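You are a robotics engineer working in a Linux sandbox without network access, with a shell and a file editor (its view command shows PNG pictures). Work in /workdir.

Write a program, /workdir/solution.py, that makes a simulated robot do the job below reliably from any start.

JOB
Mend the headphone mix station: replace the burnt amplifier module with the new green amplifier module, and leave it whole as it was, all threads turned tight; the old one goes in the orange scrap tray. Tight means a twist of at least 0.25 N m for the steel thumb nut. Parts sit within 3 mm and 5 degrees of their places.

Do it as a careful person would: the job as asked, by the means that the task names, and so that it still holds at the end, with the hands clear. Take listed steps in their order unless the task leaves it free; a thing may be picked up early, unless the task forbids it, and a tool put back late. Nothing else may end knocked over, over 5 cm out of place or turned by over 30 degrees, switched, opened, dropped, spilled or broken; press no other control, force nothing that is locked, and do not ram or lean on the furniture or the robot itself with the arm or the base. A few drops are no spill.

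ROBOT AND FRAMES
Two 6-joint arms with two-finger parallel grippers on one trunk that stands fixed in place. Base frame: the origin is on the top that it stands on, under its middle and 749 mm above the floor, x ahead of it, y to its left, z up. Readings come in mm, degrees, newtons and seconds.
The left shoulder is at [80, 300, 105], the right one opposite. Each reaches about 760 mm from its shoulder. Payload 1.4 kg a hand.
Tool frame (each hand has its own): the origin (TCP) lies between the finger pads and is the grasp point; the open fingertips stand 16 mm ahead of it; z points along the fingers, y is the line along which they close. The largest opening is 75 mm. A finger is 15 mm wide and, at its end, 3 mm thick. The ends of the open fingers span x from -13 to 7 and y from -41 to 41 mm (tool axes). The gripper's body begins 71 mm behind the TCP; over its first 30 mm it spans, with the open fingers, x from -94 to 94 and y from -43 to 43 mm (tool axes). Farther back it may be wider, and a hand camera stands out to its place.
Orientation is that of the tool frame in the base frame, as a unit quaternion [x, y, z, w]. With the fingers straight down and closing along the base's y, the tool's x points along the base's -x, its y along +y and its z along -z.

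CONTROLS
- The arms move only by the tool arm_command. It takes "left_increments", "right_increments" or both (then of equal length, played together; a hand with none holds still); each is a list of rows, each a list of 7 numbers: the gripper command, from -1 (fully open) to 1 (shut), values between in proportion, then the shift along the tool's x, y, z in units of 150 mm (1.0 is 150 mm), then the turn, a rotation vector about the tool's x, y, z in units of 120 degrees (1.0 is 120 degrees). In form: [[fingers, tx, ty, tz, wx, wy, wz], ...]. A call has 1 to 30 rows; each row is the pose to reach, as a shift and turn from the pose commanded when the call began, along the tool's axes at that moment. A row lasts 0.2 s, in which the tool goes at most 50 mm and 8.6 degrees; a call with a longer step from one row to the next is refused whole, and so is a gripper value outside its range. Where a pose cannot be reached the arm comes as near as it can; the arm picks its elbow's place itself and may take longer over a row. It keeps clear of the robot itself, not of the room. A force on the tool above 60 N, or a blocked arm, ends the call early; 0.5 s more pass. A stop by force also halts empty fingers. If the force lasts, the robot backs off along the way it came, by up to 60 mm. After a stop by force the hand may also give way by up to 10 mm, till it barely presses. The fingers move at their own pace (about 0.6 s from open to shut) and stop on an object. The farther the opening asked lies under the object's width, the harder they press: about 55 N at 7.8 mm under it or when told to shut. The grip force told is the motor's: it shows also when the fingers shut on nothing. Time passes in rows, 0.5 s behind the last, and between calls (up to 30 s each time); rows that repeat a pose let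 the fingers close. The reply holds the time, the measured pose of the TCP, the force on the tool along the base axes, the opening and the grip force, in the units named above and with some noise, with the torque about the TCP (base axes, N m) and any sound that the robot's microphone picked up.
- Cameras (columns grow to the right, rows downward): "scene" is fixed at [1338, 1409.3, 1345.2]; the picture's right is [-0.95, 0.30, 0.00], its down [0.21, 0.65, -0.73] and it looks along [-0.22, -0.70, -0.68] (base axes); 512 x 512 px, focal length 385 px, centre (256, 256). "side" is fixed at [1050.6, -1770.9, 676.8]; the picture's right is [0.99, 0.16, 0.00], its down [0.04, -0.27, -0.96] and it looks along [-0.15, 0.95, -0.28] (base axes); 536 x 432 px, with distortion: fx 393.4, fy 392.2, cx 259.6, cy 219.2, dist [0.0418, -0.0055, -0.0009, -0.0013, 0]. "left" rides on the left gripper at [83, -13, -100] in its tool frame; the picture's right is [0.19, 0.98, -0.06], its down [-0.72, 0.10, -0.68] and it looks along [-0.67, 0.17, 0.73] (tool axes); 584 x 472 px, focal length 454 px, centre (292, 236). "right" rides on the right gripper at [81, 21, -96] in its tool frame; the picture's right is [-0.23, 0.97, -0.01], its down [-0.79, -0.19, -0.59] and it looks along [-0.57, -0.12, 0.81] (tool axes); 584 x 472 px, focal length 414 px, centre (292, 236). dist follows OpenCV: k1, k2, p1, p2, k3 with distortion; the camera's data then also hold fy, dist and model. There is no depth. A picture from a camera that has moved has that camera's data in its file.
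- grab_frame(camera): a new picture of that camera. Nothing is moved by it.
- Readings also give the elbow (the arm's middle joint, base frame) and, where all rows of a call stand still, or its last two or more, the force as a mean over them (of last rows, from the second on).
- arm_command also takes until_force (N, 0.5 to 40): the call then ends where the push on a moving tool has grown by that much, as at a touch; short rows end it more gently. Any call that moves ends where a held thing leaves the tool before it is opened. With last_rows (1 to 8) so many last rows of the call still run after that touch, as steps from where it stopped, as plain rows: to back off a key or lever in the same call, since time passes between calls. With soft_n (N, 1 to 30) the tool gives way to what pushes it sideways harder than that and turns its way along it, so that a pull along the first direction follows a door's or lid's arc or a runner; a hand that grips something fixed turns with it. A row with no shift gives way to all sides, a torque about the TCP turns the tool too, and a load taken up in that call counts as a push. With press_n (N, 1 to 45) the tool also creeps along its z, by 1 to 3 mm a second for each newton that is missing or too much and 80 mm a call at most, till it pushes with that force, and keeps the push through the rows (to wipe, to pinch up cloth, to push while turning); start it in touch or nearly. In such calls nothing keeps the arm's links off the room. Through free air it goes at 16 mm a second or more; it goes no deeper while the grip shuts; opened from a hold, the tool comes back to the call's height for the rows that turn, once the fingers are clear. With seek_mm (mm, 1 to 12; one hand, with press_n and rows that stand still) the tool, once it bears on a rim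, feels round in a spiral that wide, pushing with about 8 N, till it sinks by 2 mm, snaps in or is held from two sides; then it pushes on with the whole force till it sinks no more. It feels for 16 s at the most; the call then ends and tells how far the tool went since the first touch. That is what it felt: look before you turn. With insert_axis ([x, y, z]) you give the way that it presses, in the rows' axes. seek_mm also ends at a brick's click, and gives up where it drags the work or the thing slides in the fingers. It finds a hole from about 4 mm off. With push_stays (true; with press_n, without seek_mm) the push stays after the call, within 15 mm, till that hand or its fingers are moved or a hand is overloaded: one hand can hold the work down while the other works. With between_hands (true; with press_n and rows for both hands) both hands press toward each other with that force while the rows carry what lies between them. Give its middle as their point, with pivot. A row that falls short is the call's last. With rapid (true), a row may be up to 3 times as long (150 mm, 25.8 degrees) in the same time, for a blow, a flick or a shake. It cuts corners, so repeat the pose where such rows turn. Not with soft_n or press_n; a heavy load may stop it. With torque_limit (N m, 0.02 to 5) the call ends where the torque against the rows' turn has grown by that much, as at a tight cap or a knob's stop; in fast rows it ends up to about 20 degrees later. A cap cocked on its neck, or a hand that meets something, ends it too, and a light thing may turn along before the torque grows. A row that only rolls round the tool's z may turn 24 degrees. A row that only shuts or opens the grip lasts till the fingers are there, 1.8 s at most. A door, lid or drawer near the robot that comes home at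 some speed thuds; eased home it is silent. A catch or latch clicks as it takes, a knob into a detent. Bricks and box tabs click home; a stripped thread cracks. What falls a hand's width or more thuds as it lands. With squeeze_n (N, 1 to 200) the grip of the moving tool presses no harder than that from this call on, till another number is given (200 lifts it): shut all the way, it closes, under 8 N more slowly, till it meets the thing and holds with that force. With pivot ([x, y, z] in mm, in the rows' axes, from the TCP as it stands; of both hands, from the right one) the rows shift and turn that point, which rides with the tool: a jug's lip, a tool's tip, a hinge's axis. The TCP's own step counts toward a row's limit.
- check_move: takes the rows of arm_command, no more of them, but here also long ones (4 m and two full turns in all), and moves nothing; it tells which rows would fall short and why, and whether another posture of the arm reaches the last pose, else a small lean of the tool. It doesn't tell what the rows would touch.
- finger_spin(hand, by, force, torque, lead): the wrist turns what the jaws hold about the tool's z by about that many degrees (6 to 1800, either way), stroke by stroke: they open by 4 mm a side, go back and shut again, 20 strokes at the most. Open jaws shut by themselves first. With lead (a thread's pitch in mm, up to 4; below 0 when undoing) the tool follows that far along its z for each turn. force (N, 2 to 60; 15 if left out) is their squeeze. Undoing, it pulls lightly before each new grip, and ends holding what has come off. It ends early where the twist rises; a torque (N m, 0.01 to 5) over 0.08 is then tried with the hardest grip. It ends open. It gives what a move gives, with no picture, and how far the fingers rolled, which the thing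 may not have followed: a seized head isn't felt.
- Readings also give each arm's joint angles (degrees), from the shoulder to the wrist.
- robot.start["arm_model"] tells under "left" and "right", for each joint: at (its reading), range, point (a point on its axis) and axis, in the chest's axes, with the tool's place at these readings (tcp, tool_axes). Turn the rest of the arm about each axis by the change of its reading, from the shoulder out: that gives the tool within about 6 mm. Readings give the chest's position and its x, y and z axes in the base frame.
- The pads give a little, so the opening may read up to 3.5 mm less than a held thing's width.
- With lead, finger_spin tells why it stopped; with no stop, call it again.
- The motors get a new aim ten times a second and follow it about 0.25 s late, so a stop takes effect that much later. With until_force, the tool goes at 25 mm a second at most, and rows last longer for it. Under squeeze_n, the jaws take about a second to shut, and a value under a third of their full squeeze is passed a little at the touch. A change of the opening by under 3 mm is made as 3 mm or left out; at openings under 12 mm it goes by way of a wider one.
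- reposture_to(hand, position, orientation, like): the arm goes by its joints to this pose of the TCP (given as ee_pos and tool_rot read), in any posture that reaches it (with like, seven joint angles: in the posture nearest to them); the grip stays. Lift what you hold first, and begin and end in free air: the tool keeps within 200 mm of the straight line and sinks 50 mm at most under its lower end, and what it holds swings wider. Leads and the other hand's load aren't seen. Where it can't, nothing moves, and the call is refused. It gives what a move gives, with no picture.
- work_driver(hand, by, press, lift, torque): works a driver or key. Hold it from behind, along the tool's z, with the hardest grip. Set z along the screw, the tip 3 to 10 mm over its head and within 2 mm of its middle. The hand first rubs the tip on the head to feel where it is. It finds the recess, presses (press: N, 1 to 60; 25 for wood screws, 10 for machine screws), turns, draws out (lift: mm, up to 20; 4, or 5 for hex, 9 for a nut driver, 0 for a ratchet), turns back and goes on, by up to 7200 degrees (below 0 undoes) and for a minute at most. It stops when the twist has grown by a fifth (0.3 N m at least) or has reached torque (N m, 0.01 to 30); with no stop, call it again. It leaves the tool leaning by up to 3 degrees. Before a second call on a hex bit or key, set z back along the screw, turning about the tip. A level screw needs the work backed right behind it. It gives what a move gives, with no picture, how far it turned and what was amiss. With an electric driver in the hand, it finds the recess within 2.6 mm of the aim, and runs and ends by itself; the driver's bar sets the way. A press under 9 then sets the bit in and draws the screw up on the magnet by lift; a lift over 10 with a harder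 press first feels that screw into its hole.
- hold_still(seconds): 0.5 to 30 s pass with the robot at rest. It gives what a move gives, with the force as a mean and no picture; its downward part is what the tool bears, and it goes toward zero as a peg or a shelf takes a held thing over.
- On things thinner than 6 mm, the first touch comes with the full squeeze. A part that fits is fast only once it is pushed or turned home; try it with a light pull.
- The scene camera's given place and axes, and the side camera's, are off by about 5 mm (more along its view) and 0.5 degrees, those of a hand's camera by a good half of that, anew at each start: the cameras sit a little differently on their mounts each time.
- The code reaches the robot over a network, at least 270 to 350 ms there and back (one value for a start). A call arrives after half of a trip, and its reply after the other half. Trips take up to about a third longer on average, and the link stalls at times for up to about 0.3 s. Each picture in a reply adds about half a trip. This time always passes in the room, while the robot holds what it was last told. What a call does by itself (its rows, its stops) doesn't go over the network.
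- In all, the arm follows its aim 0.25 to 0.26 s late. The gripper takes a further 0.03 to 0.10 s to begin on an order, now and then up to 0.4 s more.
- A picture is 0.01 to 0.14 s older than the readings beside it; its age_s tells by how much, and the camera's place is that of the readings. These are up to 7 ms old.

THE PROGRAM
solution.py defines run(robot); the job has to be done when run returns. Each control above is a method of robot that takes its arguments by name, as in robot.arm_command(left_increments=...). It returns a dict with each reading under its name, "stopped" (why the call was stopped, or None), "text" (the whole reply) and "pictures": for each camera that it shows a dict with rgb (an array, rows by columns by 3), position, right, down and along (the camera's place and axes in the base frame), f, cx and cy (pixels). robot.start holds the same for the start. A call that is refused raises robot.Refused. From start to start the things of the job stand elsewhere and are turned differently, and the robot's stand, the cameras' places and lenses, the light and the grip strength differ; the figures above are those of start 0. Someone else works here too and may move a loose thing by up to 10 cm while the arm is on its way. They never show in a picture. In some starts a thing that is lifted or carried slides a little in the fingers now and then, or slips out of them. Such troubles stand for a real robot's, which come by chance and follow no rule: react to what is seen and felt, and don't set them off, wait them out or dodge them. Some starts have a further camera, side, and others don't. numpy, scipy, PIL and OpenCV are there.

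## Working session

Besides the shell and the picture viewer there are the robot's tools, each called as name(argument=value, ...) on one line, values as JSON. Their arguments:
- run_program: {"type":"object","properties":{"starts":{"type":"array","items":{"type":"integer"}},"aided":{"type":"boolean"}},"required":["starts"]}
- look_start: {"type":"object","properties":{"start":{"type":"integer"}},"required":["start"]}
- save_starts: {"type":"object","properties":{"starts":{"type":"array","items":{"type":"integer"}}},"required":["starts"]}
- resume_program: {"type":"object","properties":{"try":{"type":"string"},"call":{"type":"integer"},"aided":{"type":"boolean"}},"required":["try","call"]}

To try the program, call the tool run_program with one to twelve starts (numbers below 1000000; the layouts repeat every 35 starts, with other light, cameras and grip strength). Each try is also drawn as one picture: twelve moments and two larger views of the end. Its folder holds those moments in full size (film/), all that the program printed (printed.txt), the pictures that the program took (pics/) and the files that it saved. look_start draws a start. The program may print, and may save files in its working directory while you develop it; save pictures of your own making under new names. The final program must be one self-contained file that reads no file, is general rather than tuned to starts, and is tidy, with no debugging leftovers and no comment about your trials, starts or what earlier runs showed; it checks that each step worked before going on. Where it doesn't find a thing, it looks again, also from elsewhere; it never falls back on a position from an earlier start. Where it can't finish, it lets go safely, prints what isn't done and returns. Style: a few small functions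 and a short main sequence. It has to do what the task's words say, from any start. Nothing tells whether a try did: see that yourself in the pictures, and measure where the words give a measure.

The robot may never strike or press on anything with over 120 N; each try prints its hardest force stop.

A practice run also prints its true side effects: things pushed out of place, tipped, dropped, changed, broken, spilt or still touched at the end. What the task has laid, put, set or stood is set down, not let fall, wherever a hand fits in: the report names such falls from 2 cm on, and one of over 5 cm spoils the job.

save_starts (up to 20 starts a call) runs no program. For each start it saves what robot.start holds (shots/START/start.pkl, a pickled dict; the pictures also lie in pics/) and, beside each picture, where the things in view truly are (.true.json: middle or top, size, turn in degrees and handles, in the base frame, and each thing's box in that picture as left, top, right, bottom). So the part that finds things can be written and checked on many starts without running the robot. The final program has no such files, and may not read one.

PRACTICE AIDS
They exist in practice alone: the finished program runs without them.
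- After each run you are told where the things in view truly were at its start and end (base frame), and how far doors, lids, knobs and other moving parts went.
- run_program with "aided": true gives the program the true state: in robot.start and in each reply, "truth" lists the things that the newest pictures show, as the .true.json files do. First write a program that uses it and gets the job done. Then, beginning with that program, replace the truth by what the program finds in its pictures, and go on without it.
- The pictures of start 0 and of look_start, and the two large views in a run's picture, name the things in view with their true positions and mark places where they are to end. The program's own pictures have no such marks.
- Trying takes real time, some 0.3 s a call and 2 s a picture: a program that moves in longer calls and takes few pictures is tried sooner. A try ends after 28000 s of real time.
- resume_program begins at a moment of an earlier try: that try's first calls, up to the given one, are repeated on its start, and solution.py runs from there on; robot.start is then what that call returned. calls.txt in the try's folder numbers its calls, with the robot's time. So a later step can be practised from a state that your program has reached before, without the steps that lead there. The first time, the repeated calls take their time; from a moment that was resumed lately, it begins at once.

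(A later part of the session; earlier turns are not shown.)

View /workdir/v/stops072.png

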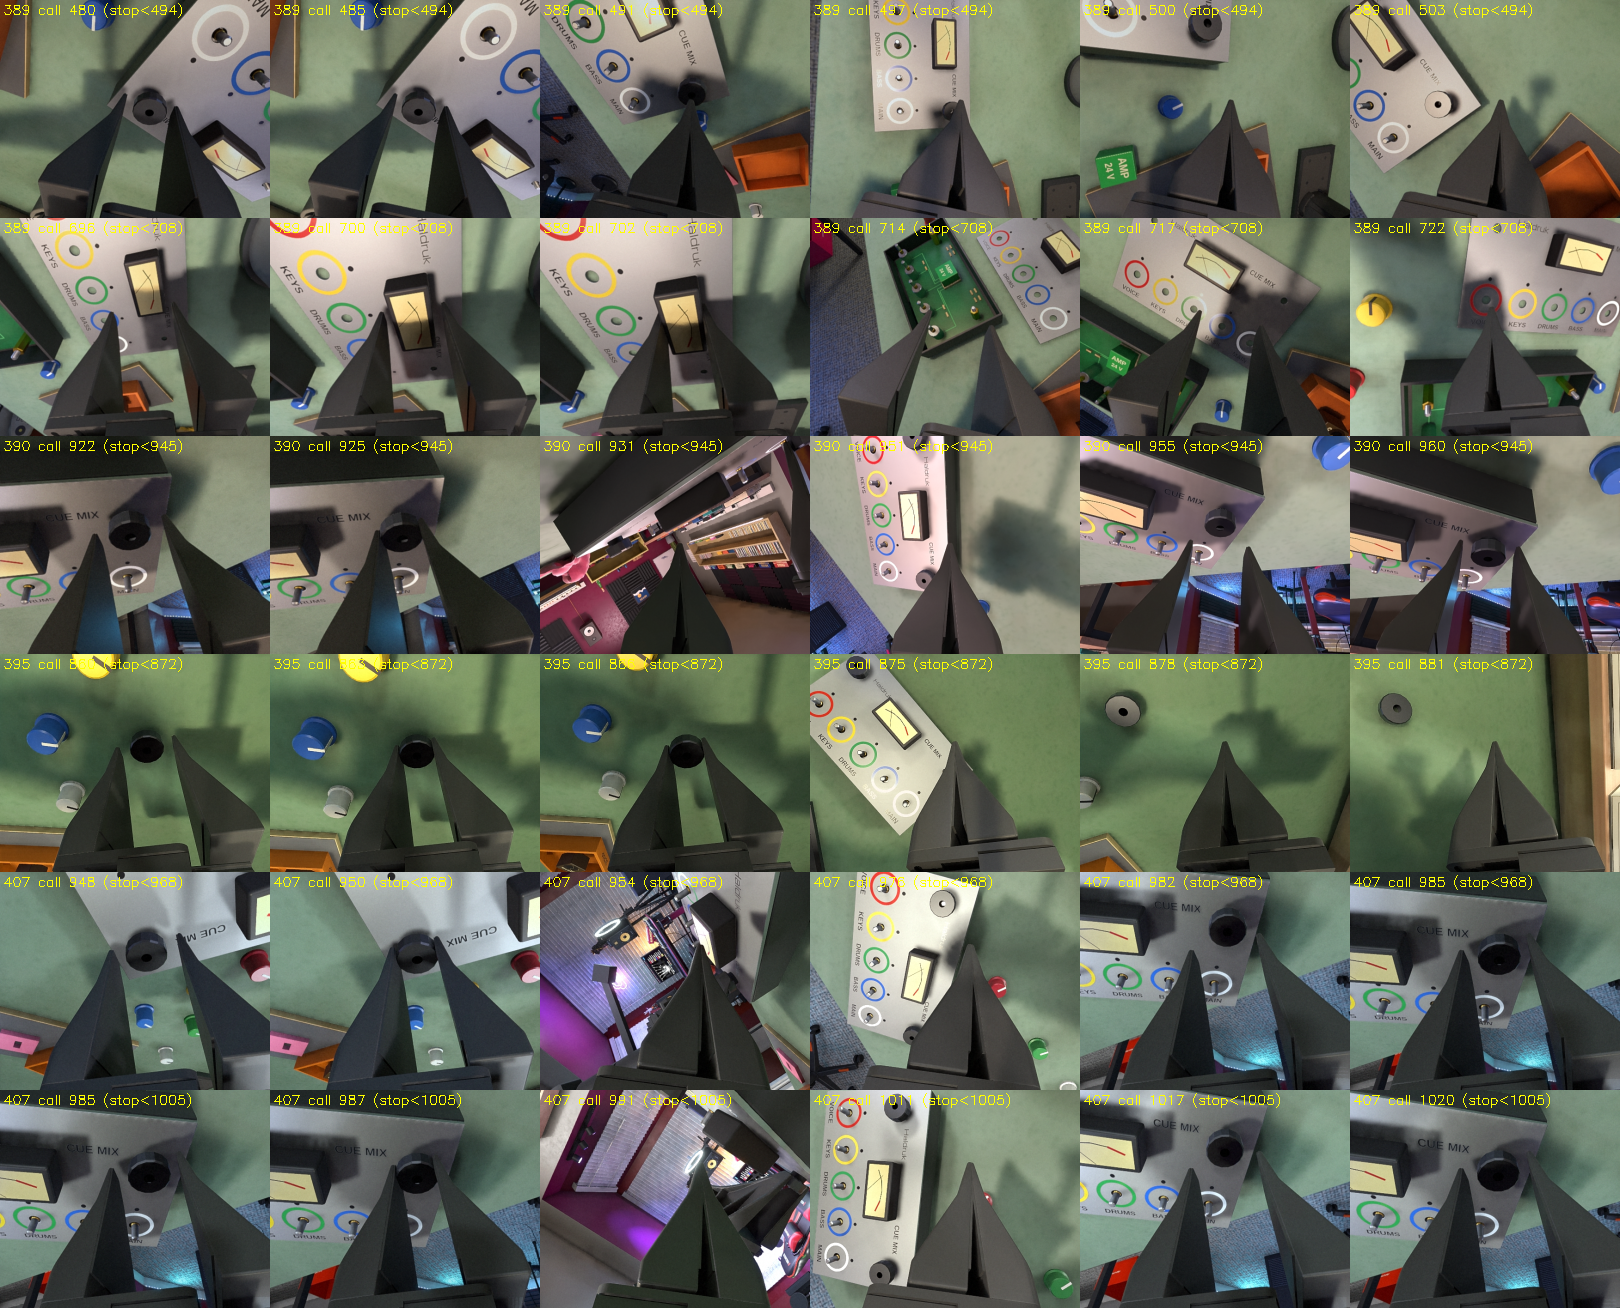

